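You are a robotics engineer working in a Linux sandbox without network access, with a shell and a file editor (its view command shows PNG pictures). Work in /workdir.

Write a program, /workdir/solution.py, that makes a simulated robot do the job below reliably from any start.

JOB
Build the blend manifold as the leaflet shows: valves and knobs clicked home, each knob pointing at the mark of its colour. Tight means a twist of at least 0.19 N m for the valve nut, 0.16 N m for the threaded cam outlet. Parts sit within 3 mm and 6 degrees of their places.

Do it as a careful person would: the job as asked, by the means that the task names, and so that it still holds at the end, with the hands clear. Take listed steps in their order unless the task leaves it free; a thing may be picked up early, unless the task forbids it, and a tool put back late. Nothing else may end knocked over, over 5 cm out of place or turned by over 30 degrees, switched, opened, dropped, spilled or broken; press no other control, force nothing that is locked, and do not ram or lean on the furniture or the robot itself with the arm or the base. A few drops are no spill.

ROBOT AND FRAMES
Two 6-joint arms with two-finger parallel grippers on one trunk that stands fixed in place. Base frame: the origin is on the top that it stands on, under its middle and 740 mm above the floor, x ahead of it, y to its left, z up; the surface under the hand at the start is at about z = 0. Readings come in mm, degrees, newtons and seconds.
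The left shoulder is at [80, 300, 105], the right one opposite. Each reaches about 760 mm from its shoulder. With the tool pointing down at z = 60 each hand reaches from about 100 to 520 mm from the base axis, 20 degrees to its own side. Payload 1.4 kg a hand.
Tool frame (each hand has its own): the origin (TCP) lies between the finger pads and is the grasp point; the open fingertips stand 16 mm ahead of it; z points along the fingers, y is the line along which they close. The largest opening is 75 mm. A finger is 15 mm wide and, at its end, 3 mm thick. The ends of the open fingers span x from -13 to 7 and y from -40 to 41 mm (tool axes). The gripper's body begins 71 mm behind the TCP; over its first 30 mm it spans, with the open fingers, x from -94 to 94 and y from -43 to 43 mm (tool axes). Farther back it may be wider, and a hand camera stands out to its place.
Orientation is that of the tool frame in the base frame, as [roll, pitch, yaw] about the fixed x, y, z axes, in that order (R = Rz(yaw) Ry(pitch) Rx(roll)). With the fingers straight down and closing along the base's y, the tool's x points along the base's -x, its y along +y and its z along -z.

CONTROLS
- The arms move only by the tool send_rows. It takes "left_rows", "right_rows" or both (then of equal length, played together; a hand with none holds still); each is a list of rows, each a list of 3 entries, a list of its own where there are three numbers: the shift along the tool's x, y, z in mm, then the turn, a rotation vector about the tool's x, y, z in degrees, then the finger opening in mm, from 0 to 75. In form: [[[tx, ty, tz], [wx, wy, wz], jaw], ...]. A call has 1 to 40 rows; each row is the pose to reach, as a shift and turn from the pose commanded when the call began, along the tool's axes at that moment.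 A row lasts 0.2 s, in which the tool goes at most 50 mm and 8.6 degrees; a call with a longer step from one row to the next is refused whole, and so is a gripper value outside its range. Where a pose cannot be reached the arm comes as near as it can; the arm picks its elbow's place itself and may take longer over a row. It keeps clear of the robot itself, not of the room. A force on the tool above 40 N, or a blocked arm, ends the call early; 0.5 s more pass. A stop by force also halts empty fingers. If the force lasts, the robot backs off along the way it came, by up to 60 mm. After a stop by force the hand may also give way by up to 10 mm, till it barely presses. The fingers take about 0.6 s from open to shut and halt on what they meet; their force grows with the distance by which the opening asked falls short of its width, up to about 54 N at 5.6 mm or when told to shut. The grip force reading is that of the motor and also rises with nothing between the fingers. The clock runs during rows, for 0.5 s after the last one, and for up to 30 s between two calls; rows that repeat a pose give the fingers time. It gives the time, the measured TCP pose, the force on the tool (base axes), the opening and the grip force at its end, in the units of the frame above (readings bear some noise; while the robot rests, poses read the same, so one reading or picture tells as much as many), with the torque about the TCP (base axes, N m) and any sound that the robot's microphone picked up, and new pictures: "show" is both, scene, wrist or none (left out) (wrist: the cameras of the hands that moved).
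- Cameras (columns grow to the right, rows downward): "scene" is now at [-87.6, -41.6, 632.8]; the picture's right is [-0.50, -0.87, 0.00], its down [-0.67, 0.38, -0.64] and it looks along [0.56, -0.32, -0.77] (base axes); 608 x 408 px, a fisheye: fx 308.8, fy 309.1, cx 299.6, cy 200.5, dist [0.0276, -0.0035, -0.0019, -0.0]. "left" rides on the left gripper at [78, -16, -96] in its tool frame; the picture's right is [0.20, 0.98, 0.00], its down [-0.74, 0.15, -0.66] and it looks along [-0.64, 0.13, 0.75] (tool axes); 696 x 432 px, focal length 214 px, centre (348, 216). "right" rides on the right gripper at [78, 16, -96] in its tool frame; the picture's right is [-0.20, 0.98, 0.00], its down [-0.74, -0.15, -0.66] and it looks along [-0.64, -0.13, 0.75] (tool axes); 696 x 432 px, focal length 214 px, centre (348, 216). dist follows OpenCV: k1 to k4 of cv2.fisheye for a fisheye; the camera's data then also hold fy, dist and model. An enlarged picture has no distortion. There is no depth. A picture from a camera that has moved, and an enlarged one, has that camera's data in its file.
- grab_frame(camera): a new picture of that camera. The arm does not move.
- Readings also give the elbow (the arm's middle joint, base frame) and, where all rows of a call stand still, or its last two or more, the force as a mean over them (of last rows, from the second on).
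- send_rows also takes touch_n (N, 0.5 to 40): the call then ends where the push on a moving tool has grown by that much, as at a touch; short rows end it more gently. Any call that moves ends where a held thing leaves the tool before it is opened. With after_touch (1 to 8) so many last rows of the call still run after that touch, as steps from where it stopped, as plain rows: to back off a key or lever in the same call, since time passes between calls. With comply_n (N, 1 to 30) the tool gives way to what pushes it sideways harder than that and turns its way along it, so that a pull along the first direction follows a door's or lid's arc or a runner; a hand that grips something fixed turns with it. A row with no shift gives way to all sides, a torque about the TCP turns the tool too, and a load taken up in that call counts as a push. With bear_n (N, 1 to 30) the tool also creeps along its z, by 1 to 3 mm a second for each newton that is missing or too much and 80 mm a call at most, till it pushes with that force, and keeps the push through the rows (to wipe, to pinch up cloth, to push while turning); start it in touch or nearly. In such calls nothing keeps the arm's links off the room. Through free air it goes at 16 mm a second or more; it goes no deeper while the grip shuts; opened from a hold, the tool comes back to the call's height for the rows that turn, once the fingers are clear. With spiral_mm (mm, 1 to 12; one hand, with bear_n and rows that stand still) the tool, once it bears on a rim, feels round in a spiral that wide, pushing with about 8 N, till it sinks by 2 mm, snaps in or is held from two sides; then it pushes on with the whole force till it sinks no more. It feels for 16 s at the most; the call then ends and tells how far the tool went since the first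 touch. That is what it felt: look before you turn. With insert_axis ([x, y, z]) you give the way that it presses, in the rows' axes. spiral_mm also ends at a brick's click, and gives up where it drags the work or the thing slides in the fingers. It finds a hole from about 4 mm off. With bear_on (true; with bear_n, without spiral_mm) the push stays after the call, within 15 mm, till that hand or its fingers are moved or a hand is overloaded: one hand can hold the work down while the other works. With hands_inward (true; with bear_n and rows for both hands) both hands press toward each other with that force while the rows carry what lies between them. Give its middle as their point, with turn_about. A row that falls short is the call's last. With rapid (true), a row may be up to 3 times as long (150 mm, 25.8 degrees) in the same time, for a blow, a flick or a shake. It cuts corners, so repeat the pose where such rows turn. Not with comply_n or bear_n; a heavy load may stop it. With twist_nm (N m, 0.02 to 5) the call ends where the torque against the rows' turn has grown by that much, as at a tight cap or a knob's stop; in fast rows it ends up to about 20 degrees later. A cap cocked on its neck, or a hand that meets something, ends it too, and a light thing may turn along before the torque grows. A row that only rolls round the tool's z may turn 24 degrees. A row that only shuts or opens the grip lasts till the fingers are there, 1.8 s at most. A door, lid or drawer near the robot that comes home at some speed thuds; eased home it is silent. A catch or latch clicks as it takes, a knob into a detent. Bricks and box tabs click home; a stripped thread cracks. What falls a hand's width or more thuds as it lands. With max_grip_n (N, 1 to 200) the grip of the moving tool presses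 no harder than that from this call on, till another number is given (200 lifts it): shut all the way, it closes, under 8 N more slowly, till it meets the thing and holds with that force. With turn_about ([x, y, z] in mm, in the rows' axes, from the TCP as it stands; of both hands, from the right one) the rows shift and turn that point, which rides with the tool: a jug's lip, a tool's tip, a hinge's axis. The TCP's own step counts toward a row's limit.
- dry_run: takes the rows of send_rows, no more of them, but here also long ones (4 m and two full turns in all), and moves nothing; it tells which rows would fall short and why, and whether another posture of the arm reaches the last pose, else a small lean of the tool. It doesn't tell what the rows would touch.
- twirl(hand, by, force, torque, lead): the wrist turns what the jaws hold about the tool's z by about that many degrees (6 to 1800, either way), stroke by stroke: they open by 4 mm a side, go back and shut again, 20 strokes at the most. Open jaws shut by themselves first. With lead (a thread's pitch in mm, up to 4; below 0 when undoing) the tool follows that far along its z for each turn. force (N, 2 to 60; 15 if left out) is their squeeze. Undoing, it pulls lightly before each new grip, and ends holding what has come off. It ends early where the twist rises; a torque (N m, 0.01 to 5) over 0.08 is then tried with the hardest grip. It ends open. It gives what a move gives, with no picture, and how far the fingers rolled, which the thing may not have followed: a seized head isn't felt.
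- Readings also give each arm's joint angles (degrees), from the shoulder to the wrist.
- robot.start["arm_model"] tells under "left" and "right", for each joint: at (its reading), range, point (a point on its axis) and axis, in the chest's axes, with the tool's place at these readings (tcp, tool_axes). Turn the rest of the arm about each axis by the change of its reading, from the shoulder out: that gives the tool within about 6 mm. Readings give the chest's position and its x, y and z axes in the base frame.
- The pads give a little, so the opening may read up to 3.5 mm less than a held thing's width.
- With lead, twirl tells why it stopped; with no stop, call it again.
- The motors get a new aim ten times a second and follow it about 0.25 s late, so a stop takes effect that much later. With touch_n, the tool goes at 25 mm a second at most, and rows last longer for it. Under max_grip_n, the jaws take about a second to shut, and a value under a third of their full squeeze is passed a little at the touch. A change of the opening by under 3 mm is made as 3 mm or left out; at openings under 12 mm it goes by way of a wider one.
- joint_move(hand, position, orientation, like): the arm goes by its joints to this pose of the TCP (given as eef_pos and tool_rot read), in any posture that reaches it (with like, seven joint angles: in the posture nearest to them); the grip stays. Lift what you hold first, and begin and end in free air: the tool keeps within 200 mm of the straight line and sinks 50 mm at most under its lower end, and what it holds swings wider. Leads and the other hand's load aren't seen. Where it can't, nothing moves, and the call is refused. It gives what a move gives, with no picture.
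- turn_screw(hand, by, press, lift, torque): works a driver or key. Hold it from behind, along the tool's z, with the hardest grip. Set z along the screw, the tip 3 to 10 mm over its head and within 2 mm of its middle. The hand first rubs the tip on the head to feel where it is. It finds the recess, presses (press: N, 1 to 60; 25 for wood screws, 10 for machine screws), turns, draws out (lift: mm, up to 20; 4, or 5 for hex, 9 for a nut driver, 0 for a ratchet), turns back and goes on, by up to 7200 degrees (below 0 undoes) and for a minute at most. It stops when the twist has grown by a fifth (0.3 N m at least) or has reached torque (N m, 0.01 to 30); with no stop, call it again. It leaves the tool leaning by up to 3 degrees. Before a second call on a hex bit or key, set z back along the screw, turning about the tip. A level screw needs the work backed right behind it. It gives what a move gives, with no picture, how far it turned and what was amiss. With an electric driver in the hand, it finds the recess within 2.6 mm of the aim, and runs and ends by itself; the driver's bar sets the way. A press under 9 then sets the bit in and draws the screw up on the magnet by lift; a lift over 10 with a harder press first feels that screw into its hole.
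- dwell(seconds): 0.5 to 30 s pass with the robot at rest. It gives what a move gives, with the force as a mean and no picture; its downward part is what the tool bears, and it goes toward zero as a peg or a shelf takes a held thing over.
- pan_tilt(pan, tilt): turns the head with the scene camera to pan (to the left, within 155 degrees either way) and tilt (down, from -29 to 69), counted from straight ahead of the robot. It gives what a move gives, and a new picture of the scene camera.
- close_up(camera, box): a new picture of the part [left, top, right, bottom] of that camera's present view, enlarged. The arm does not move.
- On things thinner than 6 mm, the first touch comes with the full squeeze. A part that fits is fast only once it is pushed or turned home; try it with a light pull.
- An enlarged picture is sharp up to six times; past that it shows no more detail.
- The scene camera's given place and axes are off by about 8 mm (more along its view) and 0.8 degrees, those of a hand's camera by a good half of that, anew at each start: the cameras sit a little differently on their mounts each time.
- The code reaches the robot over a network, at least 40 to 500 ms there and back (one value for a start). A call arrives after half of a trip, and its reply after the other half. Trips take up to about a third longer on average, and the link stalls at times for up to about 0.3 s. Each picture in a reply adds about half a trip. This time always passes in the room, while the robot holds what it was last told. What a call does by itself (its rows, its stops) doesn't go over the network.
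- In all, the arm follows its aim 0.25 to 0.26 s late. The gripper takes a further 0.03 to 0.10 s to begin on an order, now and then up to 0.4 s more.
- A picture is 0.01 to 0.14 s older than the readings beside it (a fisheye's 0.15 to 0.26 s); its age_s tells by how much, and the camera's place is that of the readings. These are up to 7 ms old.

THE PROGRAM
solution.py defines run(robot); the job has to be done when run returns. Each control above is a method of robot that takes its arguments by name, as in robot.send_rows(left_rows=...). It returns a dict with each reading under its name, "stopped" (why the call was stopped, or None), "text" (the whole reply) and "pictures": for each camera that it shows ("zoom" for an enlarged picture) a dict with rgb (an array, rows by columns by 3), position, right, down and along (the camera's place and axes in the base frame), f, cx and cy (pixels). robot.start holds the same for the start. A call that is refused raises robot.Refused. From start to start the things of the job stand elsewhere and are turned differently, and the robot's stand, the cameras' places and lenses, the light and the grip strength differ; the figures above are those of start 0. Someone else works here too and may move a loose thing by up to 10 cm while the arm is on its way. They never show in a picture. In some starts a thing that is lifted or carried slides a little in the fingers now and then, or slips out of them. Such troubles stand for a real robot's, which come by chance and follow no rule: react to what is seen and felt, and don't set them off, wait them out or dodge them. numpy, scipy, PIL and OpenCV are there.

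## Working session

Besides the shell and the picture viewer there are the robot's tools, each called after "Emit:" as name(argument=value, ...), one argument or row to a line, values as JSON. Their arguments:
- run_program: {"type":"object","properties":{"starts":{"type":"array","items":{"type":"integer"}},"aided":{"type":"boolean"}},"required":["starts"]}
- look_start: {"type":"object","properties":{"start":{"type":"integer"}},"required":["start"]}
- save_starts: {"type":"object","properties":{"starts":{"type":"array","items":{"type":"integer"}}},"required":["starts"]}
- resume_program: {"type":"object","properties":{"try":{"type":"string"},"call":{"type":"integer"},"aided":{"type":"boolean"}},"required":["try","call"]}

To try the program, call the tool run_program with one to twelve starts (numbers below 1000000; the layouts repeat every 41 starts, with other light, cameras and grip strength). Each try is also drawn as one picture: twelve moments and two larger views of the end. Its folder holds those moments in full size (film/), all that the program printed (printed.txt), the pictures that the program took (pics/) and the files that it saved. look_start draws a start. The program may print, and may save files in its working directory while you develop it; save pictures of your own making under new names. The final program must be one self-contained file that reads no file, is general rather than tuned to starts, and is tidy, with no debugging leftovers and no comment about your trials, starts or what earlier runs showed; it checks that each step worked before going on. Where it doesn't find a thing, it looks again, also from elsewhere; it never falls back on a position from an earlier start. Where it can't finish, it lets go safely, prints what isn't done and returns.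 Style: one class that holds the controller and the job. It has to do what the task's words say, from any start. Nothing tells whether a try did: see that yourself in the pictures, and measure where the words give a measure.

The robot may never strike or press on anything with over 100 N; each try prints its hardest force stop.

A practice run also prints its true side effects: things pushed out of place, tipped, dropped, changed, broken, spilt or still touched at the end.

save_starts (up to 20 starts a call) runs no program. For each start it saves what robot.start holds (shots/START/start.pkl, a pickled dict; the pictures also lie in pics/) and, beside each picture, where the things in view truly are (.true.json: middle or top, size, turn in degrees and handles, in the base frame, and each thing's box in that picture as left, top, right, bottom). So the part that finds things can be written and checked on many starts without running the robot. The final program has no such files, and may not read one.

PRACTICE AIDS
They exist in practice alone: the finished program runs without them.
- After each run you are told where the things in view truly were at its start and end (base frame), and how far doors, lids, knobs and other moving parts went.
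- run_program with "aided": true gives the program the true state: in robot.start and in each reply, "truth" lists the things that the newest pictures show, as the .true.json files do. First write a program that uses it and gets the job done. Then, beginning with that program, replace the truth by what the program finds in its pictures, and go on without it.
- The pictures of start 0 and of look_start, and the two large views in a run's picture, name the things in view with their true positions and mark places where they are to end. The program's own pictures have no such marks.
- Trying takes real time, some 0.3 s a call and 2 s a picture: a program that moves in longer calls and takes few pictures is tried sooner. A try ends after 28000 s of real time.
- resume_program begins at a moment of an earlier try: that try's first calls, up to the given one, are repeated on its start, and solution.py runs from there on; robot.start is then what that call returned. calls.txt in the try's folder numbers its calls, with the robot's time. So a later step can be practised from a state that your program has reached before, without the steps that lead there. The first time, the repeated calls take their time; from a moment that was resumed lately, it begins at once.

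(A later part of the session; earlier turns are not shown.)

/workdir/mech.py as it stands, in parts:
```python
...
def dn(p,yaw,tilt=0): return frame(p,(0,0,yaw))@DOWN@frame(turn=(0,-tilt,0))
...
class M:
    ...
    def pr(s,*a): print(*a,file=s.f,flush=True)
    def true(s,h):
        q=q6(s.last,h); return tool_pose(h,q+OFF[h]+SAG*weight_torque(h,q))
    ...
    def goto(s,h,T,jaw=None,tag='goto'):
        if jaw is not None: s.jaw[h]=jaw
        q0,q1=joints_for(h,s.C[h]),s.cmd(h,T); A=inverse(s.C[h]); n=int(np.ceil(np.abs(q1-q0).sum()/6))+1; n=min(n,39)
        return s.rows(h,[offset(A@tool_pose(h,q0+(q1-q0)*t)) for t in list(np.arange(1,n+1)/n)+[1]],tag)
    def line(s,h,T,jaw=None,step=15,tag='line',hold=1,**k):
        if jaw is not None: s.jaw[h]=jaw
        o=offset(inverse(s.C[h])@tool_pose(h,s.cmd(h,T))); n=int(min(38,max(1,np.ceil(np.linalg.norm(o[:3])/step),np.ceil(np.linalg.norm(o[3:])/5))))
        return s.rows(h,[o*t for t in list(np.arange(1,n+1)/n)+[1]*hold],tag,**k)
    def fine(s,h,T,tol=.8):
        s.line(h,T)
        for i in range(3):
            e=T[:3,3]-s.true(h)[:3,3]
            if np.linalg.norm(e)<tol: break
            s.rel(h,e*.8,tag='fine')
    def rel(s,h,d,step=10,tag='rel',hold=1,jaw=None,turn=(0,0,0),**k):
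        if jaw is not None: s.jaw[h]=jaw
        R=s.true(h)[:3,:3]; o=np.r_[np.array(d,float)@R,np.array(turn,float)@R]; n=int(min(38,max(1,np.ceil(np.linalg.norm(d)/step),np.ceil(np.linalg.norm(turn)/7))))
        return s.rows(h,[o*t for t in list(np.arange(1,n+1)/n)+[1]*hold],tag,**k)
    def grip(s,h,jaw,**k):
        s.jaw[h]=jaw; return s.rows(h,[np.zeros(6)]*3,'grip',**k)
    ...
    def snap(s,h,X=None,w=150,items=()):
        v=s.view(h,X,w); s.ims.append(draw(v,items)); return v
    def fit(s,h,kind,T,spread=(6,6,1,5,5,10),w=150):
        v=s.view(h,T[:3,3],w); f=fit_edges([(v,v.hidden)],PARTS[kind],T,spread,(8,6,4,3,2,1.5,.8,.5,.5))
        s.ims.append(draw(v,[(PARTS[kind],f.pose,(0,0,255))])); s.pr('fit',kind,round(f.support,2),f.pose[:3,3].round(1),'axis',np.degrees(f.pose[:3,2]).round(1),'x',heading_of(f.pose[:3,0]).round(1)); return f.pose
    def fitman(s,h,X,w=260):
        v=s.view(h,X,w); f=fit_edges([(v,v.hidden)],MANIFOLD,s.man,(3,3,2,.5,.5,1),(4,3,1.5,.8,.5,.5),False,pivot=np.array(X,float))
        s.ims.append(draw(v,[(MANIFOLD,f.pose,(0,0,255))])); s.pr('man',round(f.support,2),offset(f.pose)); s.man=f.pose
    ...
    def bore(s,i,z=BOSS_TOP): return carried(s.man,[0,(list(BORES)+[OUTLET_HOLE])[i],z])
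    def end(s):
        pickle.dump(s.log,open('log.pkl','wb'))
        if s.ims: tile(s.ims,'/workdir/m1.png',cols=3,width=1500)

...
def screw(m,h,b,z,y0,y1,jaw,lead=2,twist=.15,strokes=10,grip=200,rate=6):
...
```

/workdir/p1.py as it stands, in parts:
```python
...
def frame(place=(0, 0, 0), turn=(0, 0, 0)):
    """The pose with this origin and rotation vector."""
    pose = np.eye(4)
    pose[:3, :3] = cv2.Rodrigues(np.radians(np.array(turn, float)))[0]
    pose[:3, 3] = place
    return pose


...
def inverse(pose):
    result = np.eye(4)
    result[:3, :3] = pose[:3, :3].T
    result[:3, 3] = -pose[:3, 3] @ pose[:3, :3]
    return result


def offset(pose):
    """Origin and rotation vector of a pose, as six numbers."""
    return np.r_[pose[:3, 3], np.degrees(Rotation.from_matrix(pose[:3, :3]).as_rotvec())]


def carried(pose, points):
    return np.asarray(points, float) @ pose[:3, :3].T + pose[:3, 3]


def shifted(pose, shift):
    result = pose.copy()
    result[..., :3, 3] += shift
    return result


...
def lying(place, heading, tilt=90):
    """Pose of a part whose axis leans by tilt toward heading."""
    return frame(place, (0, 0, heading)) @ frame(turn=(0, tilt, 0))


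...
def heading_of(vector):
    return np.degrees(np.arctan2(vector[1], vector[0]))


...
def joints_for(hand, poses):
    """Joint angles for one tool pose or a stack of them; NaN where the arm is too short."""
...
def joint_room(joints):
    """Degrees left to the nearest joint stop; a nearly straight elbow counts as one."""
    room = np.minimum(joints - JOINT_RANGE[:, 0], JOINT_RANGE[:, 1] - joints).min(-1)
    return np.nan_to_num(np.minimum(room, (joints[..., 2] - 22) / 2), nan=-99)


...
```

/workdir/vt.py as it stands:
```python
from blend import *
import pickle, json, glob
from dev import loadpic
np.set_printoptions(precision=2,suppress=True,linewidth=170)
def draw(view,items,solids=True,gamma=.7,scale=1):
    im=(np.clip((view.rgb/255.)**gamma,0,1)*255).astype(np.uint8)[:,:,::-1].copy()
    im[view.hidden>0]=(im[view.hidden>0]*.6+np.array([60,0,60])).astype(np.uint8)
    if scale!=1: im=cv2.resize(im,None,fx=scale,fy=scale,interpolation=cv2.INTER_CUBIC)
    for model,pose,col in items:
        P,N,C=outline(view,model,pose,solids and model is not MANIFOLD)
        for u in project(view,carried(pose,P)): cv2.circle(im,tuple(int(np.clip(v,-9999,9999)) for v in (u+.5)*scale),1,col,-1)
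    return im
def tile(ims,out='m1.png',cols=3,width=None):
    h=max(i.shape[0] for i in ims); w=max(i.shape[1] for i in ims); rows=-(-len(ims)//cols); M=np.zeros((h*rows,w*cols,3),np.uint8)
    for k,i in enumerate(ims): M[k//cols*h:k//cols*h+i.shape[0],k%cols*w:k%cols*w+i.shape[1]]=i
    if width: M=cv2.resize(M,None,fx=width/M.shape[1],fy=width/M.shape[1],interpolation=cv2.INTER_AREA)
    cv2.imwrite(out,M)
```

```bash
cd /workdir && grep -v "^fine\|^line\|^back" $(ls -d runs/* | tail -1)/log.txt
```

```text
rel        361.6 [302.  -92.3 120. ] z [ 0.1 -0.1] yaw 97.0 F [0.4, -0.5, -1.6] T [0.02, -0.04, 0.01] w 62.1 0.1  
goto       367.3 [ 318.  -330.7  130. ] z [ 4.6 -0.1] yaw 0.0 F [2.5, -0.8, 0.8] T [-0.02, 0.05, 0.02] w 62.1 0.1  
goto       373.7 [ 336.9 -527.6  110.3] z [ 0.2 -0.2] yaw -102.9 F [-1.2, 1.4, 0.6] T [-0.01, 0.03, 0.02] w 52.0 0.0  
fit green 0.76 [ 337.1 -531.1    9.8] axis [-0.  -0.  57.3] x 77.1
grip       382.1 [ 337.4 -531.6   20.7] z [0. 0.] yaw -103.5 F [0.8, -0.8, 3.6] T [0.02, 0.04, 0.02] w 30.9 54.2  
rel        385.4 [ 337.3 -531.4  131. ] z [ 0.2 -0.2] yaw -103.7 F [0.1, -0.7, 0.2] T [0.03, -0.01, -0.02] w 30.9 53.8  
H [   0.41   -0.41   10.88 -179.98    0.91   -0.08]
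fit green 0.54 [ 338.2 -531.1  120.2] axis [ 0.5  1.4 57.3] x 75.7
H [   0.52    0.67   10.78 -179.55   -1.04   -2.16]
goto       391.7 [302.3 -92.6 127.2] z [-1.7  0. ] yaw 19.9 F [2.5, 2.5, 0.8] T [-0.02, -0.01, -0.02] w 30.9 53.6  
push       398.6 [300.7 -93.6 115.5] z [-1.6 -0.3] yaw 20.2 F [2.7, 2.3, 0.5] T [-0.02, 0.04, -0.04] w 30.9 54.3  
push       400.3 [300.7 -93.6 112.9] z [-1.6 -0.3] yaw 20.2 F [1.4, 2.0, 0.6] T [-0.01, 0.03, -0.02] w 30.9 54.3  
push       401.9 [301.  -93.4 112. ] z [-1.5 -0.2] yaw 20.2 F [1.7, 1.4, 2.8] T [-0.02, 0.05, -0.01] w 30.9 53.6  
push       403.6 [300.8 -92.5 111.2] z [-1.4  0. ] yaw 20.3 F [0.1, -0.1, 3.0] T [0.02, 0.01, -0.04] w 30.9 53.9  
push       405.1 [300.8 -92.5 109.8] z [-1.4  0. ] yaw 20.3 F [0.2, 0.1, 1.3] T [-0.01, 0.07, 0.0] w 30.9 53.7  
push       406.7 [300.7 -92.6 105.4] z [-1.4  0. ] yaw 20.3 F [1.2, 0.6, 1.4] T [0.01, 0.04, 0.01] w 30.9 53.4  
push       408.3 [300.7 -92.6 104.1] z [-1.4  0. ] yaw 20.3 F [1.3, 1.2, 0.1] T [0.0, 0.03, 0.01] w 30.9 53.6  
push       410.0 [300.6 -92.6 101.9] z [-1.4  0. ] yaw 20.3 F [1.8, 0.2, 2.8] T [0.0, 0.03, 0.03] w 30.9 53.7  
push       411.7 [300.9 -93.1 101.6] z [-1.3  0.1] yaw 20.2 F [3.0, 1.9, 9.4] T [-0.07, 0.03, 0.05] w 30.9 53.9  
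push       413.3 [301.2 -92.9 101.6] z [-1.   0.3] yaw 20.2 F [3.0, 2.2, 12.1] T [-0.09, 0.04, -0.02] w 30.9 54.4  
push       414.9 [300.5 -92.7 101. ] z [-1.   0.3] yaw 20.3 F [3.3, 2.4, 16.0] T [-0.13, 0.01, 0.02] w 30.9 54.0  
push       416.5 [300.8 -93.2 100.3] z [-0.8  0.5] yaw 20.2 F [2.6, 2.7, 20.8] T [-0.18, -0.02, -0.01] w 30.9 54.5  
push       418.1 [300.2 -92.6  99.8] z [-1.   0.5] yaw 20.3 F [3.1, 1.3, 23.2] T [-0.15, -0.03, 0.03] w 30.9 54.1  
push       419.7 [298.9 -93.6  98.9] z [-1.2  0.3] yaw 20.3 F [2.3, 1.1, 24.3] T [-0.17, -0.01, 0.04] w 30.9 53.5  
push       421.3 [299.5 -93.8  98. ] z [-1.   0.4] yaw 20.2 F [4.2, 1.5, 27.8] T [-0.22, -0.04, 0.01] w 30.9 54.6  
push       423.0 [298.7 -93.7  96.8] z [-1.1  0.4] yaw 20.3 F [4.1, 0.8, 29.4] T [-0.21, -0.09, -0.02] w 30.9 53.9  
```

View /workdir/m1.png

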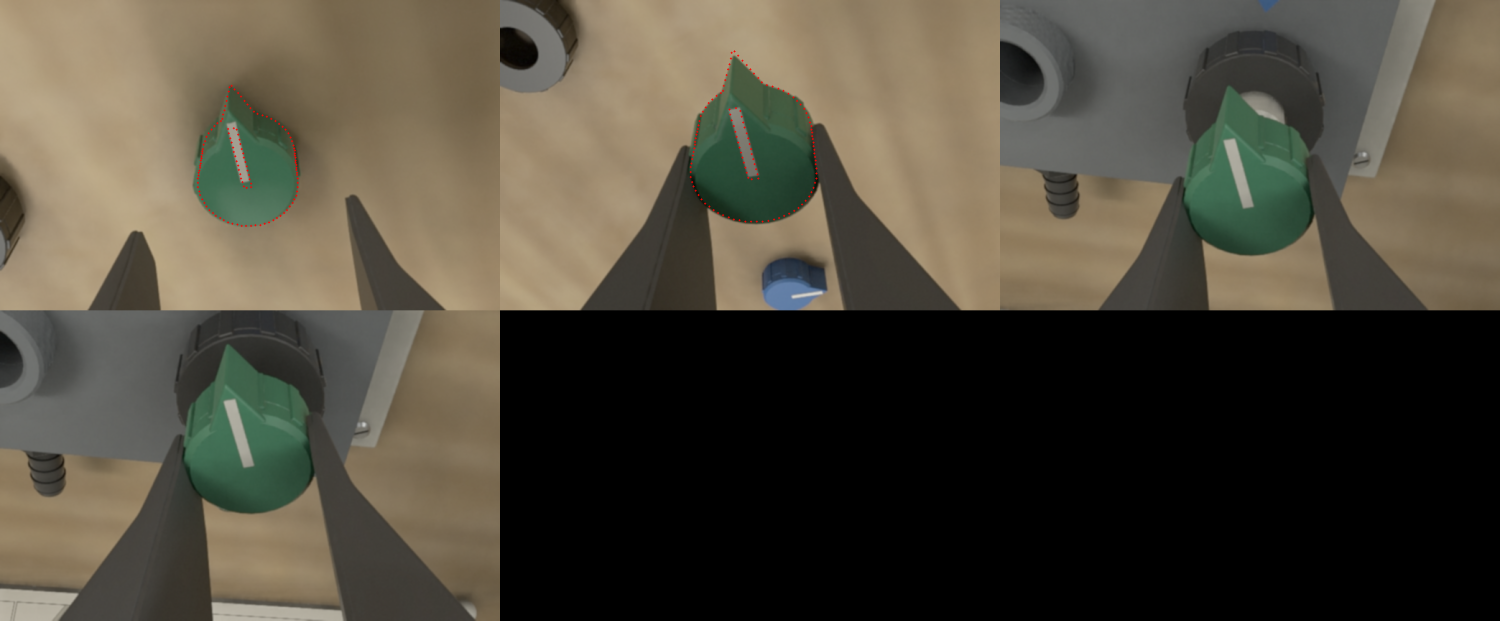

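```bash
cd /workdir && tail -1 runs/020_start0/calls.txt | cut -c1-150; cat > solution.py <<'E'
import sys; sys.path.insert(0,'/workdir')
from mech import *
def run(robot):
    m=M(robot); h='right'; m.jaw={'left':32,'right':0}; m.man=frame((299.5,-204.8,-3))
    try:
        b=np.array([300.3,-92.2,62]); m.rel(h,[0,0,7])
        for i in range(7): m.rel(h,[0,0,0],turn=(0,0,-4),hold=2,tag='turn')
        m.rel(h,[0,0,0],turn=(0,0,8),hold=2,tag='turn'); m.rel(h,[0,0,-5],step=1); m.snap(h,b+[0,0,30],w=200)
        m.rel(h,[0,0,10],step=2); m.rel(h,[0,0,6],step=2); m.rel(h,[0,0,20],step=2);m.snap(h,b+[0,0,30],w=200)
    finally: m.end()
E
```

```text
229 423.3 s close_up
```

Emit:
resume_program(
  try="runs/020_start0",
  call=229,
)

```text
start 0: the program ran to its end; ended at 447 s after 16 calls; force stops 0; side effects: blend knob soap is still touched; picture: runs/021_start0/film.png
truly, at the start (base frame, mm): check ball middle [476.0, 63.0, 8.0], turned -139.0 degrees; metering valve middle [304.0, 201.0, 14.0], turned 130.0 degrees; valve nut middle [337.0, -437.0, 9.0], turned 37.0 degrees; blue knob middle [281.0, -708.0, 10.0], turned 76.0 degrees; metering valve middle [411.0, 132.0, 14.0], turned -174.0 degrees; valve nut middle [423.0, -329.0, 9.0], turned 15.0 degrees; yellow knob middle [194.0, -427.0, 10.0], turned 56.0 degrees; metering valve middle [301.0, 74.0, 23.0], turned -61.0 degrees; valve nut middle [242.0, -505.0, 9.0], turned -99.0 degrees; green knob middle [340.0, -527.0, 10.0], turned 165.0 degrees; threaded cam outlet middle [391.0, 203.0, 14.0], turned 97.0 degrees; manifold parts board middle [253.0, 111.0, 9.0], turned -95.0 degrees; leaflet middle [581.0, -203.0, 133.0], turned -90.0 degrees
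truly, at the end (base frame, mm): check ball middle [476.0, 63.0, 8.0], turned -139.0 degrees; check ball middle [246.0, -10.0, 8.0], turned -83.0 degrees; metering valve middle [304.0, 201.0, 14.0], turned 130.0 degrees; valve nut middle [300.0, -92.0, 60.0], turned 115.0 degrees; blue knob middle [281.0, -708.0, 10.0], turned 76.0 degrees; metering valve middle [300.0, -92.0, 70.0], turned 39.0 degrees; valve nut middle [423.0, -329.0, 9.0], turned 15.0 degrees; yellow knob middle [194.0, -427.0, 10.0], turned 56.0 degrees; metering valve middle [301.0, 74.0, 23.0], turned -61.0 degrees; valve nut middle [242.0, -505.0, 9.0], turned -99.0 degrees; green knob middle [296.0, -91.0, 111.0], turned -90.0 degrees; threaded cam outlet middle [391.0, 203.0, 14.0], turned 97.0 degrees; manifold parts board middle [253.0, 111.0, 9.0], turned -95.0 degrees; leaflet middle [581.0, -203.0, 133.0], turned -90.0 degrees
```

```bash
cd /workdir && grep -v "^fine\|^line\|^back" $(ls -d runs/* | tail -1)/log.txt
```

```text
rel        424.7 [300.  -92.4 100.1] z [-0.8  0.7] yaw 20.3 F [1.0, -0.5, 17.6] T [-0.04, -0.21, -0.01] w 30.9 53.8  
turn       426.1 [300.7 -92.7  99.9] z [-0.8  0.8] yaw 17.3 F [3.2, 0.9, 21.2] T [-0.12, -0.13, 0.08] w 30.9 54.3  
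turn       427.4 [300.3 -92.5 100.1] z [-0.7  1. ] yaw 13.2 F [2.4, 1.9, 21.4] T [-0.08, -0.11, 0.1] w 30.9 53.7  
turn       428.9 [300.4 -92.2 100.3] z [-0.4  1.1] yaw 9.4 F [4.1, 1.1, 21.7] T [-0.12, -0.07, 0.07] w 30.9 54.3  
turn       430.4 [300.4 -92.5 100.1] z [-0.3  1.2] yaw 5.2 F [1.3, -0.6, 19.2] T [-0.1, -0.09, 0.06] w 30.9 53.5  
turn       431.8 [300.7 -93.   99.7] z [-0.7  1.2] yaw 1.2 F [1.1, -1.1, 18.8] T [-0.14, -0.11, 0.07] w 30.9 54.0  
turn       433.2 [300.4 -91.7  99.9] z [-0.8  1.4] yaw -2.8 F [1.3, -1.1, 19.8] T [-0.08, -0.1, 0.03] w 30.9 53.8  
turn       434.7 [299.9 -91.9 100. ] z [-0.5  1.5] yaw -6.5 F [3.3, -0.5, 20.4] T [-0.09, -0.07, 0.05] w 30.9 53.7  
turn       436.3 [300.  -92.2 100.1] z [-1.1  1.4] yaw -0.5 F [1.5, -0.8, 18.7] T [-0.13, -0.09, -0.07] w 30.9 53.7  
rel        438.3 [298.4 -93.1  97.9] z [-1.3  0.9] yaw -0.3 F [3.2, -2.3, 26.0] T [-0.19, -0.11, -0.02] w 30.9 53.9  
rel        441.4 [299.8 -91.9 101.1] z [-1.2  1.1] yaw -0.1 F [-1.0, -2.6, 5.3] T [-0.01, -0.07, -0.02] w 30.9 54.1  
rel        443.0 [300.8 -92.2 102.6] z [-1.3  0.6] yaw -0.1 F [0.2, -0.3, -0.3] T [0.07, 0.03, -0.03] w 30.9 53.9  
rel        446.0 [301.5 -91.5 122.7] z [-1.1  0.6] yaw 0.2 F [-1.0, -0.8, -1.5] T [0.04, 0.0, 0.01] w 30.9 53.9  
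```

```bash
cd /workdir && cat > solution.py <<'E'
import sys; sys.path.insert(0,'/workdir')
from mech import *
def run(robot):
    m=M(robot); h='right'; m.jaw={'left':32,'right':62}; m.man=frame((299.5,-204.8,-3))
    try:
        b=np.array([300.3,-92.2,62]); m.rel(h,[0,0,50]); m.goto(h,dn([320,-330,130],0,5))
        K=frame((275,-709,9.5),(0,0,-14)); y=-164; m.goto(h,dn([260,-660,110],-120),jaw=52); m.goto(h,dn([275,-709,50],y)); K=m.fit(h,'blue',K,(6,6,.5,.1,.1,15),w=200)
        y=heading_of(-K[:3,0])+30; m.fine(h,dn(K[:3,3]+[0,0,11],y)); m.grip(h,0,max_grip_n=200); H=inverse(m.true(h))@K; m.line(h,dn([260,-660,110],y)); m.pr('H',offset(H))
        H2=inverse(m.true(h))@m.fit(h,'blue',m.true(h)@H,(2,2,.3,.5,.5,5),w=200); m.pr('H',offset(H2)); H=H2
        T=frame([*b[:2],92.5+9.5],(0,0,200))@inverse(H)
        m.goto(h,dn([330,-330,135],-30)); m.goto(h,shifted(T,[0,0,15])); m.fine(h,shifted(T,[0,0,4])); m.snap(h,b+[0,0,30],w=200)
        for i in range(18):
            r=m.rel(h,[0,0,-2],tag='push',step=1,hold=2)
            if r['stopped'] or r['right_contact_force'][2]>25 or 'heard' in r['text']: break
        m.snap(h,b+[0,0,30],w=200)
        for i in range(5): m.rel(h,[0,0,0],turn=(0,0,-4),hold=2,tag='turn')
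        m.snap(h,b+[0,0,30],w=200)
    finally: m.end()
E
```

```text
(no output)
```

Emit:
resume_program(
  try="runs/019_start0",
  call=194,
)

```text
start 0: the program ran to its end; ended at 429 s after 34 calls; force stops 0; side effects: blend knob water is still touched; picture: runs/022_start0/film.png
truly, at the start (base frame, mm): check ball middle [476.0, 63.0, 8.0], turned -139.0 degrees; metering valve middle [304.0, 201.0, 14.0], turned 130.0 degrees; valve nut middle [337.0, -437.0, 9.0], turned 37.0 degrees; blue knob middle [281.0, -708.0, 10.0], turned 76.0 degrees; metering valve middle [411.0, 132.0, 14.0], turned -174.0 degrees; valve nut middle [423.0, -329.0, 9.0], turned 15.0 degrees; yellow knob middle [194.0, -427.0, 10.0], turned 56.0 degrees; metering valve middle [301.0, 74.0, 23.0], turned -61.0 degrees; valve nut middle [242.0, -505.0, 9.0], turned -99.0 degrees; green knob middle [340.0, -527.0, 10.0], turned 165.0 degrees; threaded cam outlet middle [391.0, 203.0, 14.0], turned 97.0 degrees; manifold parts board middle [253.0, 111.0, 9.0], turned -95.0 degrees; leaflet middle [581.0, -203.0, 133.0], turned -90.0 degrees
truly, at the end (base frame, mm): check ball middle [476.0, 63.0, 8.0], turned -139.0 degrees; check ball middle [246.0, -10.0, 8.0], turned -83.0 degrees; metering valve middle [304.0, 201.0, 14.0], turned 130.0 degrees; valve nut middle [300.0, -92.0, 60.0], turned 115.0 degrees; blue knob middle [296.0, -94.0, 90.0], turned -67.0 degrees; valve nut middle [423.0, -329.0, 9.0], turned 15.0 degrees; yellow knob middle [194.0, -427.0, 10.0], turned 56.0 degrees; metering valve middle [301.0, 74.0, 23.0], turned -61.0 degrees; valve nut middle [242.0, -505.0, 9.0], turned -99.0 degrees; green knob middle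 [340.0, -527.0, 10.0], turned 165.0 degrees; threaded cam outlet middle [391.0, 203.0, 14.0], turned 97.0 degrees; manifold parts board middle [253.0, 111.0, 9.0], turned -95.0 degrees; leaflet middle [581.0, -203.0, 133.0], turned -90.0 degrees
```

```bash
cd /workdir && grep -v "^fine\|^line\|^back" $(ls -d runs/* | tail -1)/log.txt
```

```text
rel        361.6 [302.  -92.3 120. ] z [ 0.1 -0.1] yaw 97.0 F [-0.3, -0.7, -0.8] T [0.01, -0.02, 0.02] w 62.1 0.1  
goto       367.2 [ 318.4 -330.4  129.9] z [ 4.7 -0.2] yaw -0.1 F [1.6, -0.6, 1.1] T [0.01, 0.01, 0.01] w 62.1 0.1  
goto       375.6 [ 255.2 -658.1  110.3] z [-0.1  0.1] yaw -120.2 F [-0.4, 1.8, -0.4] T [-0.03, 0.01, 0.0] w 52.0 0.0  
goto       379.1 [ 274.5 -707.9   51. ] z [-0. -0.] yaw -164.3 F [0.3, 1.0, 0.2] T [-0.02, 0.02, 0.02] w 52.0 0.1  
fit blue 0.64 [ 270.9 -705.2    9.8] axis [-0.  -0.  57.3] x -15.3
grip       385.8 [ 271.1 -706.1   21.1] z [-0.1  0.2] yaw -165.6 F [-0.1, 3.0, 0.2] T [-0.03, -0.01, -0.03] w 30.8 54.0  
H [  0.06  -0.78  11.35 173.76  46.09  -0.23]
fit blue 0.41 [ 261.4 -660.1   98. ] axis [-0.1 -0.  57.3] x -17.8
H [   1.85   -0.73   11.33 -172.96  -49.82    0.32]
goto       396.3 [ 332.5 -331.9  134.6] z [-0.2  0.3] yaw -30.9 F [2.9, 0.1, 0.8] T [-0.03, -0.01, -0.01] w 30.8 53.9  
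goto       401.1 [301.2 -89.8 129.9] z [0.4 0.4] yaw 51.5 F [-1.4, 0.2, -1.1] T [0.02, -0.01, -0.04] w 30.8 54.4  
push       404.4 [301.3 -90.8 116.5] z [0.1 0.2] yaw 51.7 F [0.2, 1.5, 1.1] T [-0.03, 0.0, 0.01] w 30.8 54.3  
push       406.1 [301.5 -89.8 114.9] z [0.2 0.3] yaw 51.8 F [0.5, 0.0, 0.9] T [-0.03, 0.04, -0.02] w 30.8 54.3  
push       407.7 [302.  -90.3 112.7] z [0.2 0.3] yaw 51.8 F [0.3, 1.9, -0.1] T [-0.02, 0.02, -0.04] w 30.8 53.8  
push       409.3 [301.9 -90.3 111.8] z [0.3 0.1] yaw 51.8 F [0.9, -0.2, 2.7] T [-0.03, 0.02, -0.03] w 30.8 53.8  
push       410.9 [302.5 -91.  108.8] z [0.4 0. ] yaw 51.8 F [-0.2, 0.0, 0.7] T [-0.01, 0.04, -0.03] w 30.8 54.0  
push       412.5 [301.8 -90.8 106.6] z [ 0.3 -0. ] yaw 51.8 F [-0.3, -0.7, 0.7] T [-0.04, 0.01, -0.02] w 30.8 54.2  
push       414.1 [302.1 -90.6 105.6] z [ 0.3 -0. ] yaw 51.9 F [-0.2, -0.5, 1.0] T [-0.02, -0.02, -0.02] w 30.8 54.3  
push       415.8 [302.1 -90.6 103.4] z [ 0.3 -0. ] yaw 51.9 F [2.2, 2.6, 7.5] T [-0.03, 0.08, 0.0] w 30.8 54.3  
push       417.4 [302.1 -90.6 103. ] z [ 0.3 -0. ] yaw 51.9 F [3.0, 2.6, 8.8] T [-0.1, 0.07, -0.02] w 30.8 53.8  
push       419.1 [302.  -90.7 102.5] z [0.7 0.3] yaw 51.9 F [3.0, 2.3, 12.6] T [-0.05, 0.1, -0.04] w 30.8 53.5  
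push       420.7 [302.3 -91.2 101.4] z [0.8 0.4] yaw 51.8 F [3.4, 2.7, 15.7] T [0.06, 0.14, -0.01] w 30.8 53.8  ['heard: snap']
turn       422.5 [302.4 -91.4 101.1] z [0.6 0.3] yaw 50.8 F [-0.3, -0.4, 13.8] T [-0.03, 0.08, 0.33] w 30.8 54.2  
turn       424.0 [302.7 -91.7 100.3] z [0.5 0.1] yaw 46.8 F [0.6, -0.4, 13.5] T [0.05, 0.1, 0.36] w 30.8 54.2  
turn       425.4 [302.4 -91.7 100.5] z [0.8 0. ] yaw 42.2 F [3.2, 1.9, 13.3] T [0.0, 0.13, 0.29] w 30.4 53.7  
turn       426.8 [302.5 -91.7  99.7] z [ 0.3 -0. ] yaw 38.4 F [-1.0, -0.5, 9.0] T [-0.02, -0.09, 0.31] w 30.4 54.1  
turn       428.3 [302.6 -92.4  99.9] z [ 0.5 -0. ] yaw 35.5 F [2.4, 2.5, 12.6] T [0.05, 0.06, 0.54] w 30.3 54.3  
```

```bash
cd /workdir
cat > solution.py <<'E'
import sys; sys.path.insert(0,'/workdir')
from mech import *
def run(robot):
    m=M(robot); h='right'; m.jaw={'left':50,'right':62}; m.man=frame((299.5,-204.8,-3))
    try:
        m.rel(h,[0,0,50]); m.goto(h,dn([320,-330,130],0,5))
        h='left'; O=lying([384,208,15],7,96); m.goto(h,dn([384,208,100],7,-0)); m.line(h,dn([400,208,70],7)); O=m.fit(h,'outlet',O,(6,6,.5,3,3,15),w=200)
        y=heading_of(O[:3,2]); T=dn(carried(O,[0,0,10])+[0,0,9],y); m.line(h,shifted(T,[0,0,30])); m.fine(h,T); m.grip(h,0,max_grip_n=200); H=inverse(m.true(h))@O; m.rel(h,[0,0,80])
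        T=dn([325,15,T[2,3]],-130); m.goto(h,shifted(T,[0,0,70])); m.line(h,shifted(T,[0,0,10])); m.rel(h,[0,0,-16],step=1.5,touch_n=3); m.grip(h,45); O=m.true(h)@H; m.rel(h,[0,0,70]); m.goto(h,dn([330,300,130],0))
        h='right'; O=shifted(O,[8,-6,0]); m.goto(h,dn([340,15,100],50,5),jaw=45); O=m.fit(h,'outlet',O,(6,6,.5,3,3,15),w=200)
        y=heading_of(-O[:3,2]); T=dn(carried(O,[0,0,11]),y,43)@frame((0,0,-7)); m.line(h,shifted(T,[0,0,60])); m.line(h,T@frame((0,0,-25))); m.fine(h,T); m.grip(h,0,max_grip_n=200); H=inverse(m.true(h))@O; m.rel(h,[0,0,80])
        T=max((frame((335,15,25),(0,0,yy))@inverse(H) for yy in range(0,360,10)),key=lambda T:joint_room(joints_for(h,shifted(T,[0,0,40])))-100*(joints_for(h,T)[0]<48))
        m.pr(joints_for(h,T)); m.goto(h,shifted(T,[0,0,60])); m.line(h,shifted(T,[0,0,10])); m.rel(h,[0,0,-18],step=1.5,touch_n=3); m.grip(h,45); O=frame(carried(m.true(h)@H,[0,0,-25])*[1,1,0]+[0,0,25])
        m.snap(h,O[:3,3]); m.line(h,m.true(h)@frame((0,0,-35))); m.rel(h,[0,0,30]); m.goto(h,dn(O[:3,3]+[0,0,70],48)); O=m.fit(h,'outlet',O,(6,6,.5,.1,.1,15),w=200)
        m.fine(h,dn(O[:3,3]+[0,0,17],48)); m.grip(h,0); H=inverse(m.true(h))@O; m.rel(h,[0,0,50]); m.line(h,dn([320,-30,130],45,5)); m.snap(h,(m.true(h)@H)[:3,3])
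        b=m.bore(3,50); m.goto(h,dn([380,-200,140],10,12)); m.goto(h,dn(b+[0,0,70],0)); m.fitman(h,b); b=m.bore(3,50); T=dn(b,0); T=shifted(T,b-carried(T@H,[0,0,-25]))
        m.fine(h,shifted(T,[0,0,5])); m.snap(h,b)
        for i in range(16):
            r=m.rel(h,[0,0,-2],tag='push',step=1,hold=2)
            if r['stopped'] or r['right_contact_force'][2]>5: break
        m.snap(h,b)
    finally: m.end()
E
```

```text
(no output)
```

Emit:
resume_program(
  try="runs/019_start0",
  call=194,
)

```text
start 0: the program crashed; ended at 441 s after 35 calls; force stops 0; side effects: none; picture: runs/023_start0/film.png
truly, at the start (base frame, mm): check ball middle [476.0, 63.0, 8.0], turned -139.0 degrees; metering valve middle [304.0, 201.0, 14.0], turned 130.0 degrees; valve nut middle [337.0, -437.0, 9.0], turned 37.0 degrees; blue knob middle [281.0, -708.0, 10.0], turned 76.0 degrees; metering valve middle [411.0, 132.0, 14.0], turned -174.0 degrees; valve nut middle [423.0, -329.0, 9.0], turned 15.0 degrees; yellow knob middle [194.0, -427.0, 10.0], turned 56.0 degrees; metering valve middle [301.0, 74.0, 23.0], turned -61.0 degrees; valve nut middle [242.0, -505.0, 9.0], turned -99.0 degrees; green knob middle [340.0, -527.0, 10.0], turned 165.0 degrees; threaded cam outlet middle [391.0, 203.0, 14.0], turned 97.0 degrees; manifold parts board middle [253.0, 111.0, 9.0], turned -95.0 degrees; leaflet middle [581.0, -203.0, 133.0], turned -90.0 degrees
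truly, at the end (base frame, mm): check ball middle [476.0, 63.0, 8.0], turned -139.0 degrees; metering valve middle [306.0, 204.0, 14.0], turned 56.0 degrees; valve nut middle [300.0, -92.0, 60.0], turned 115.0 degrees; blue knob middle [281.0, -708.0, 10.0], turned 76.0 degrees; metering valve middle [300.0, -92.0, 70.0], turned 39.0 degrees; valve nut middle [423.0, -329.0, 9.0], turned 15.0 degrees; yellow knob middle [194.0, -427.0, 10.0], turned 56.0 degrees; metering valve middle [299.0, 74.0, 23.0], turned -150.0 degrees; valve nut middle [242.0, -505.0, 9.0], turned -99.0 degrees; green knob middle [340.0, -527.0, 10.0], turned 165.0 degrees; threaded cam outlet middle [400.0, 56.0, 14.0], turned -96.0 degrees; manifold parts board middle [254.0, 113.0, 9.0], turned -95.0 degrees; leaflet middle [581.0, -203.0, 133.0], turned -90.0 degrees
Traceback (most recent call last):
  File "solution.py", line 14, in run
    m.snap(h,O[:3,3]); m.line(h,m.true(h)@frame((0,0,-35))); m.rel(h,[0,0,30]); m.goto(h,dn(O[:3,3]+[0,0,70],48)); O=m.fit(h,'outlet',O,(6,6,.5,.1,.1,15),w=200)
                                                                                ~~~~~~^^^^^^^^^^^^^^^^^^^^^^^^^^^
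  File "/workdir/mech.py", line 36, in goto
    q0,q1=joints_for(h,s.C[h]),s.cmd(h,T); A=inverse(s.C[h]); n=int(np.ceil(np.abs(q1-q0).sum()/6))+1; n=min(n,39)
                               ~~~~~^^^^^
  File "/workdir/mech.py", line 20, in cmd
    q=joints_for(h,T); assert joint_room(q)>0,(q,T); return q-OFF[h]-SAG*weight_torque(h,q)
                              ^^^^^^^^^^^^^^^
AssertionError: (array([48.87, 48.55, 42.51, 88.94, 90.  ,  0.87]), array([[ -0.67,  -0.74,   0.  , 335.66],
       [ -0.74,   0.67,   0.  ,  16.69],
       [  0.  ,   0.  ,  -1.  ,  95.  ],
       [  0.  ,   0.  ,   0.  ,   1.  ]]))
```

```bash
cd /workdir && grep -v "^fine\|^line\|^back" $(ls -d runs/* | tail -1)/log.txt
```

```text
rel        361.6 [302.1 -92.3 119.6] z [ 0.1 -0.1] yaw 97.1 F [-0.3, -0.8, -0.6] T [0.01, -0.02, 0.02] w 62.1 0.1  
goto       367.3 [ 318.  -329.9  130. ] z [ 4.7 -0. ] yaw 0.0 F [0.2, -0.5, 0.2] T [0.02, 0.0, 0.01] w 62.1 0.1  
goto       370.6 [382.7 207.9 100.5] z [-0.2 -0. ] yaw 6.6 F [-2.1, 0.5, -0.3] T [-0.02, 0.01, -0.02] w 50.3 0.0  
fit outlet 0.38 [379.9 206.5  14.9] axis [56.4  7.2 -7.1] x 175.0
grip       381.2 [391.  207.6  22.2] z [ 0.1 -0.1] yaw 7.2 F [-0.3, 0.0, 1.0] T [-0.02, -0.01, 0.02] w 22.3 54.1  
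rel        383.9 [389.4 209.9  99.8] z [-0.  -0.1] yaw 7.4 F [-0.4, 0.5, -1.8] T [0.0, -0.02, 0.0] w 22.3 53.9  
goto       390.1 [326.1  15.   94. ] z [-0.2 -0.1] yaw -129.8 F [-2.0, 2.8, -1.7] T [-0.02, -0.01, 0.05] w 22.3 54.1  
rel        394.7 [324.3  15.1  23.9] z [-0.3  0.1] yaw -129.9 F [-0.4, -0.8, 0.1] T [-0.02, 0.04, 0.02] w 22.3 53.8 stopped in row 9 (left hand):  
grip       396.4 [324.2  15.6  22.7] z [-0.2  0.1] yaw -129.8 F [1.7, -1.7, -0.2] T [0.03, 0.05, 0.02] w 45.2 0.0  
rel        398.8 [325.   17.9  91. ] z [-0.  -0.1] yaw -129.7 F [0.4, -0.8, -1.5] T [-0.02, 0.0, -0.01] w 45.2 0.1  
goto       405.6 [330.8 300.9 130. ] z [0.1 0.2] yaw -0.4 F [2.0, -1.6, 0.3] T [0.02, -0.03, -0.03] w 45.2 0.0  
goto       412.0 [339.8  15.5 100.3] z [2.8 4. ] yaw 50.2 F [-3.2, -3.2, -0.5] T [0.02, 0.01, 0.04] w 45.1 0.0  
fit outlet 0.68 [340.2  20.5  15.1] axis [-36.6 -43.6  -6.6] x 46.9
grip       421.4 [330.2   9.7  19.3] z [25.  29.8] yaw 49.9 F [-2.7, -1.6, 0.5] T [0.03, -0.01, 0.02] w 23.0 54.1  
rel        424.0 [329.3  10.1  98.2] z [24.8 29.9] yaw 50.1 F [-0.7, -0.4, -1.3] T [0.02, 0.02, 0.0] w 23.0 54.5  
[ 72.27  38.31  98.29  47.02 143.76 -85.43]
goto       432.8 [330.5  17.   98. ] z [ 42.9 -16.2] yaw 158.7 F [-0.3, -2.7, -1.1] T [0.04, 0.05, 0.01] w 23.0 53.6  
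rel        435.9 [330.   18.   56.1] z [ 43.7 -15.9] yaw 159.0 F [-0.8, 0.3, 0.6] T [-0.01, -0.02, -0.01] w 23.0 53.2 stopped in row 2 (right hand): 
grip       437.5 [329.8  17.9  55.9] z [ 43.5 -16. ] yaw 159.0 F [0.0, -1.5, 0.1] T [0.0, -0.03, -0.01] w 44.9 0.2  
rel        441.2 [304.7  27.5 105.6] z [ 43.5 -16.1] yaw 159.9 F [-0.9, -1.2, -1.4] T [-0.05, -0.03, 0.01] w 44.9 0.1  
```

View /workdir/m1.png

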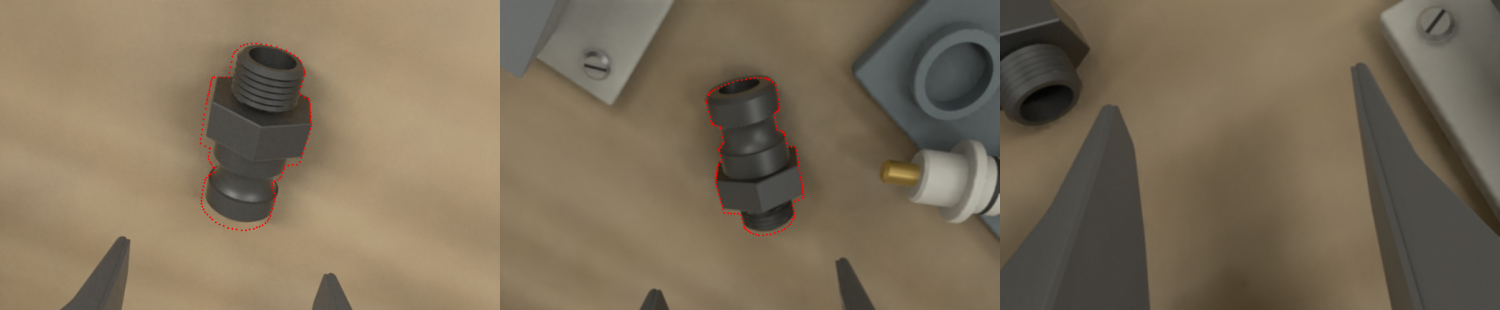

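```bash
cd /workdir && grep -n "424.0 s" runs/023_start0/calls.txt; cat > solution.py <<'E'
import sys; sys.path.insert(0,'/workdir')
from mech import *
def run(robot):
    m=M(robot); h='right'; m.jaw={'left':50,'right':0}; m.man=frame((299.5,-204.8,-3))
    try:
        O=lying([340.2,20.5,15.1+79],-130,96.6); H=inverse(m.true(h))@O
        H=inverse(m.true(h))@m.fit(h,'outlet',O,(2,2,2,1,1,1),w=200); m.pr(offset(H))
        b=m.bore(3,50)
        T=max((frame(b+[0,0,25],(0,0,yy))@inverse(H) for yy in range(0,360,10)),key=lambda T:joint_room(joints_for(h,shifted(T,[0,0,40])))-100*(joints_for(h,T)[0]>0))
        m.pr(joints_for(h,T)); m.line(h,shifted(m.true(h),[0,0,60])); m.goto(h,dn([330,-200,170],0,25)); m.goto(h,shifted(T,[0,0,45])); m.fitman(h,b); T=shifted(T,m.bore(3,50)-b); b=m.bore(3,50)
        m.fine(h,shifted(T,[0,0,5])); m.snap(h,b,items=[(PARTS['outlet'],m.true(h)@H,(0,0,255)),(MANIFOLD,m.man,(0,255,0))])
        for i in range(16):
            r=m.rel(h,[0,0,-2],tag='push',step=1,hold=2)
            if r['stopped'] or r['right_contact_force'][2]>4: break
        m.snap(h,b); m.grip(h,45); m.snap(h,b); m.line(h,m.true(h)@frame((0,0,-35))); m.rel(h,[0,0,30]); m.goto(h,dn(b+[0,0,85],0)); m.fit(h,'outlet',frame(b+[0,0,22]),(3,3,3,5,5,15),w=200)
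    finally: m.end()
E
```

```text
222:222 424.0 s send_rows
```

Emit:
resume_program(
  try="runs/023_start0",
  call=222,
)

```text
start 0: the program ran to its end; ended at 476 s after 26 calls; force stops 0; side effects: none; picture: runs/024_start0/film.png
truly, at the start (base frame, mm): check ball middle [476.0, 63.0, 8.0], turned -139.0 degrees; metering valve middle [304.0, 201.0, 14.0], turned 130.0 degrees; valve nut middle [337.0, -437.0, 9.0], turned 37.0 degrees; blue knob middle [281.0, -708.0, 10.0], turned 76.0 degrees; metering valve middle [411.0, 132.0, 14.0], turned -174.0 degrees; valve nut middle [423.0, -329.0, 9.0], turned 15.0 degrees; yellow knob middle [194.0, -427.0, 10.0], turned 56.0 degrees; metering valve middle [301.0, 74.0, 23.0], turned -61.0 degrees; valve nut middle [242.0, -505.0, 9.0], turned -99.0 degrees; green knob middle [340.0, -527.0, 10.0], turned 165.0 degrees; threaded cam outlet middle [391.0, 203.0, 14.0], turned 97.0 degrees; manifold parts board middle [253.0, 111.0, 9.0], turned -95.0 degrees; leaflet middle [581.0, -203.0, 133.0], turned -90.0 degrees
truly, at the end (base frame, mm): check ball middle [476.0, 63.0, 8.0], turned -139.0 degrees; metering valve middle [304.0, 201.0, 14.0], turned 130.0 degrees; valve nut middle [300.0, -92.0, 60.0], turned 115.0 degrees; blue knob middle [281.0, -708.0, 10.0], turned 76.0 degrees; metering valve middle [300.0, -92.0, 70.0], turned 39.0 degrees; valve nut middle [423.0, -329.0, 9.0], turned 15.0 degrees; yellow knob middle [194.0, -427.0, 10.0], turned 56.0 degrees; metering valve middle [301.0, 74.0, 23.0], turned -61.0 degrees; valve nut middle [242.0, -505.0, 9.0], turned -99.0 degrees; green knob middle [340.0, -527.0, 10.0], turned 165.0 degrees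; threaded cam outlet middle [300.0, -315.0, 64.0], turned 142.0 degrees; manifold parts board middle [253.0, 111.0, 9.0], turned -95.0 degrees; leaflet middle [581.0, -203.0, 133.0], turned -90.0 degrees
```

```bash
cd /workdir && grep -v "^fine\|^line\|^back" $(ls -d runs/* | tail -1)/log.txt
```

```text
fit outlet 0.6 [338.3  22.1  93.8] axis [-36.1 -44.1  -5.9] x 52.1
[ -8.     0.86  13.4  160.49  -0.23  80.29]
[-46.78  -4.27 142.99  50.92  37.46  78.61]
goto       431.6 [ 330.2 -199.   169.7] z [23.9  0.1] yaw 0.1 F [0.5, -0.2, -1.4] T [0.02, 0.02, 0.02] w 23.0 55.4  
goto       440.5 [ 293.4 -319.5  129.9] z [29.  35.1] yaw -130.4 F [0.6, -0.7, 0.2] T [-0.05, -0.01, 0.01] w 23.0 53.8  
man 0.68 [ 297.42 -205.62   -2.83   -0.05    0.44   -0.08]
push       446.0 [ 293.3 -321.2   90.7] z [29.1 35.1] yaw -131.4 F [0.3, 0.1, 0.7] T [0.0, 0.05, -0.04] w 22.8 53.1  
push       447.6 [ 292.9 -320.7   89.2] z [29.  35.3] yaw -131.6 F [0.5, 0.7, 0.2] T [0.0, 0.02, -0.01] w 23.0 54.0  
push       449.2 [ 292.9 -321.3   86.9] z [29.  35.3] yaw -131.5 F [-0.9, 1.3, 0.4] T [-0.01, 0.04, 0.03] w 22.8 53.4  
push       450.8 [ 292.7 -320.6   84.7] z [29.  35.3] yaw -131.3 F [-1.0, 1.3, 0.1] T [0.01, 0.03, -0.01] w 23.0 53.6  
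push       452.4 [ 293.  -321.    83.3] z [29.1 35.3] yaw -131.5 F [0.2, -0.1, 1.7] T [0.03, 0.01, 0.02] w 23.0 53.9  
push       454.0 [ 293.7 -319.7   81.9] z [29.2 35.5] yaw -131.1 F [-0.2, 0.1, 1.4] T [0.0, -0.01, 0.0] w 23.0 53.4  
push       455.7 [ 294.1 -320.1   79.5] z [29.2 35.5] yaw -131.3 F [0.9, 2.2, 0.3] T [0.13, -0.04, 0.05] w 23.0 53.8  
push       457.3 [ 293.9 -319.5   77.4] z [29.2 35.5] yaw -130.8 F [0.5, 2.0, 1.1] T [-0.03, 0.03, 0.03] w 22.8 53.5  
push       458.9 [ 294.  -319.9   77.3] z [29.4 35.5] yaw -130.7 F [2.5, 2.1, 2.3] T [-0.09, 0.1, 0.0] w 22.8 53.5  
push       460.5 [ 294.  -319.6   77.2] z [29.6 35.6] yaw -130.9 F [-0.7, 1.0, 4.6] T [-0.15, 0.09, 0.01] w 22.8 54.0  
grip       462.6 [ 294.2 -319.7   75.2] z [29.6 35.7] yaw -130.9 F [0.5, -0.7, 0.2] T [0.03, 0.0, -0.04] w 44.7 0.1  
rel        466.4 [ 275.6 -340.8  124.7] z [29.7 35.4] yaw -131.4 F [0.8, 0.2, -2.1] T [-0.03, 0.01, -0.02] w 44.7 0.1  
goto       475.0 [ 299.1 -315.2  130.7] z [-0.1  0.3] yaw -0.5 F [-2.8, -0.8, -1.0] T [0.01, -0.04, -0.03] w 44.7 0.1  
fit outlet 0.97 [ 297.9 -314.4   66.7] axis [ 0.1  0.7 57.3] x -7.9
```

View /workdir/m1.png

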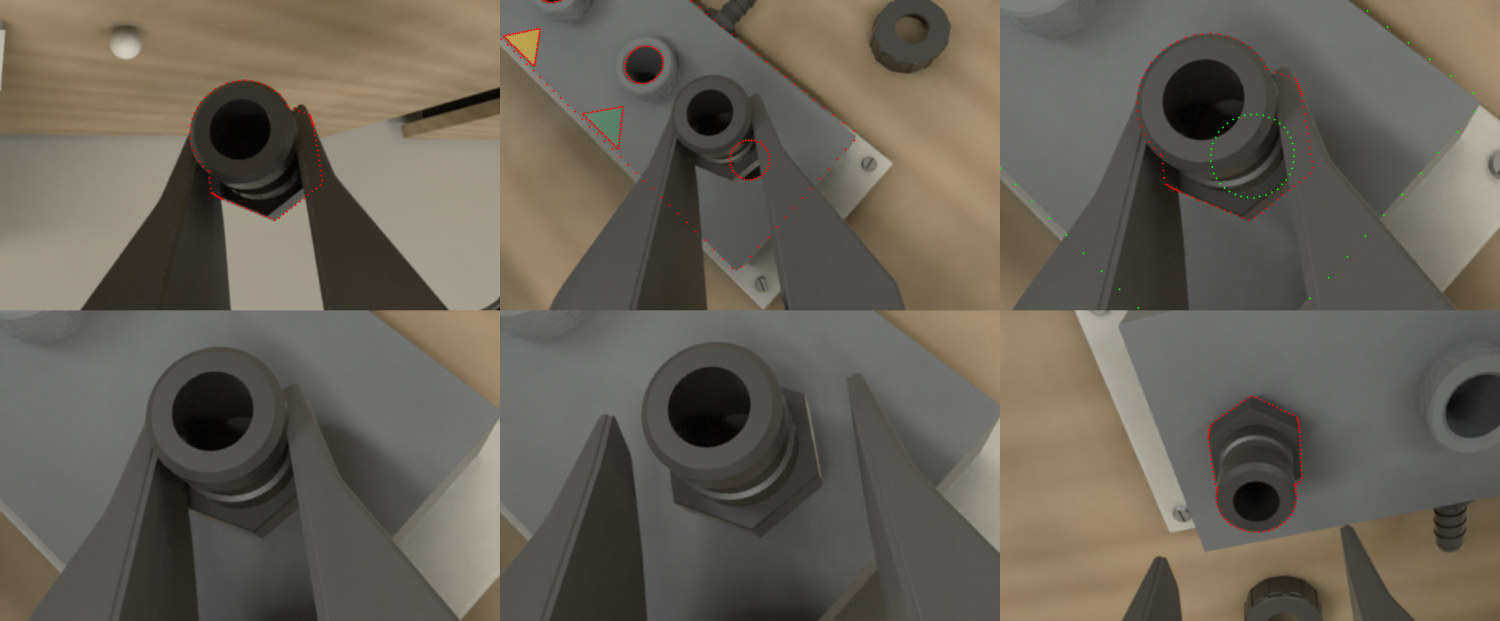

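```bash
cd /workdir && tail -1 runs/024_start0/calls.txt | cut -c1-150; cat > solution.py <<'E'
import sys; sys.path.insert(0,'/workdir')
from mech import *
def run(robot):
    m=M(robot); h='right'; m.jaw={'left':50,'right':38}; m.man=frame((299.5,-204.8,-3))
    try:
        b=np.array([298.5,-314.7,46]); m.line(h,dn([*b[:2],125],75)); 
        z=screw(m,h,b,83,75,-75,38)
        for i in range(24):
            r=m.rel(h,[0,0,0],turn=(0,0,-2),hold=3,tag='turn')
            if r['stopped'] or r['right_torque'][2]>.8: break
        m.grip(h,45); m.snap(h,b,w=200)
    finally: m.end()
E
```

```text
248 475.3 s close_up
```

Emit:
resume_program(
  try="runs/024_start0",
  call=248,
)

```text
start 0: the program ran to its end; ended at 640 s after 69 calls; force stops 0; side effects: none; picture: runs/025_start0/film.png
truly, at the start (base frame, mm): check ball middle [476.0, 63.0, 8.0], turned -139.0 degrees; metering valve middle [304.0, 201.0, 14.0], turned 130.0 degrees; valve nut middle [337.0, -437.0, 9.0], turned 37.0 degrees; blue knob middle [281.0, -708.0, 10.0], turned 76.0 degrees; metering valve middle [411.0, 132.0, 14.0], turned -174.0 degrees; valve nut middle [423.0, -329.0, 9.0], turned 15.0 degrees; yellow knob middle [194.0, -427.0, 10.0], turned 56.0 degrees; metering valve middle [301.0, 74.0, 23.0], turned -61.0 degrees; valve nut middle [242.0, -505.0, 9.0], turned -99.0 degrees; green knob middle [340.0, -527.0, 10.0], turned 165.0 degrees; threaded cam outlet middle [391.0, 203.0, 14.0], turned 97.0 degrees; manifold parts board middle [253.0, 111.0, 9.0], turned -95.0 degrees; leaflet middle [581.0, -203.0, 133.0], turned -90.0 degrees
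truly, at the end (base frame, mm): check ball middle [476.0, 63.0, 8.0], turned -139.0 degrees; metering valve middle [304.0, 201.0, 14.0], turned 130.0 degrees; valve nut middle [300.0, -92.0, 60.0], turned 115.0 degrees; metering valve middle [300.0, -92.0, 70.0], turned 39.0 degrees; valve nut middle [423.0, -329.0, 9.0], turned 15.0 degrees; yellow knob middle [194.0, -427.0, 10.0], turned 56.0 degrees; metering valve middle [301.0, 74.0, 23.0], turned -61.0 degrees; valve nut middle [242.0, -505.0, 9.0], turned -99.0 degrees; green knob middle [340.0, -527.0, 10.0], turned 165.0 degrees; threaded cam outlet middle [300.0, -315.0, 59.0], turned 141.0 degrees; manifold parts board middle [253.0, 111.0, 9.0], turned -95.0 degrees; leaflet middle [581.0, -203.0, 133.0], turned -90.0 degrees
```

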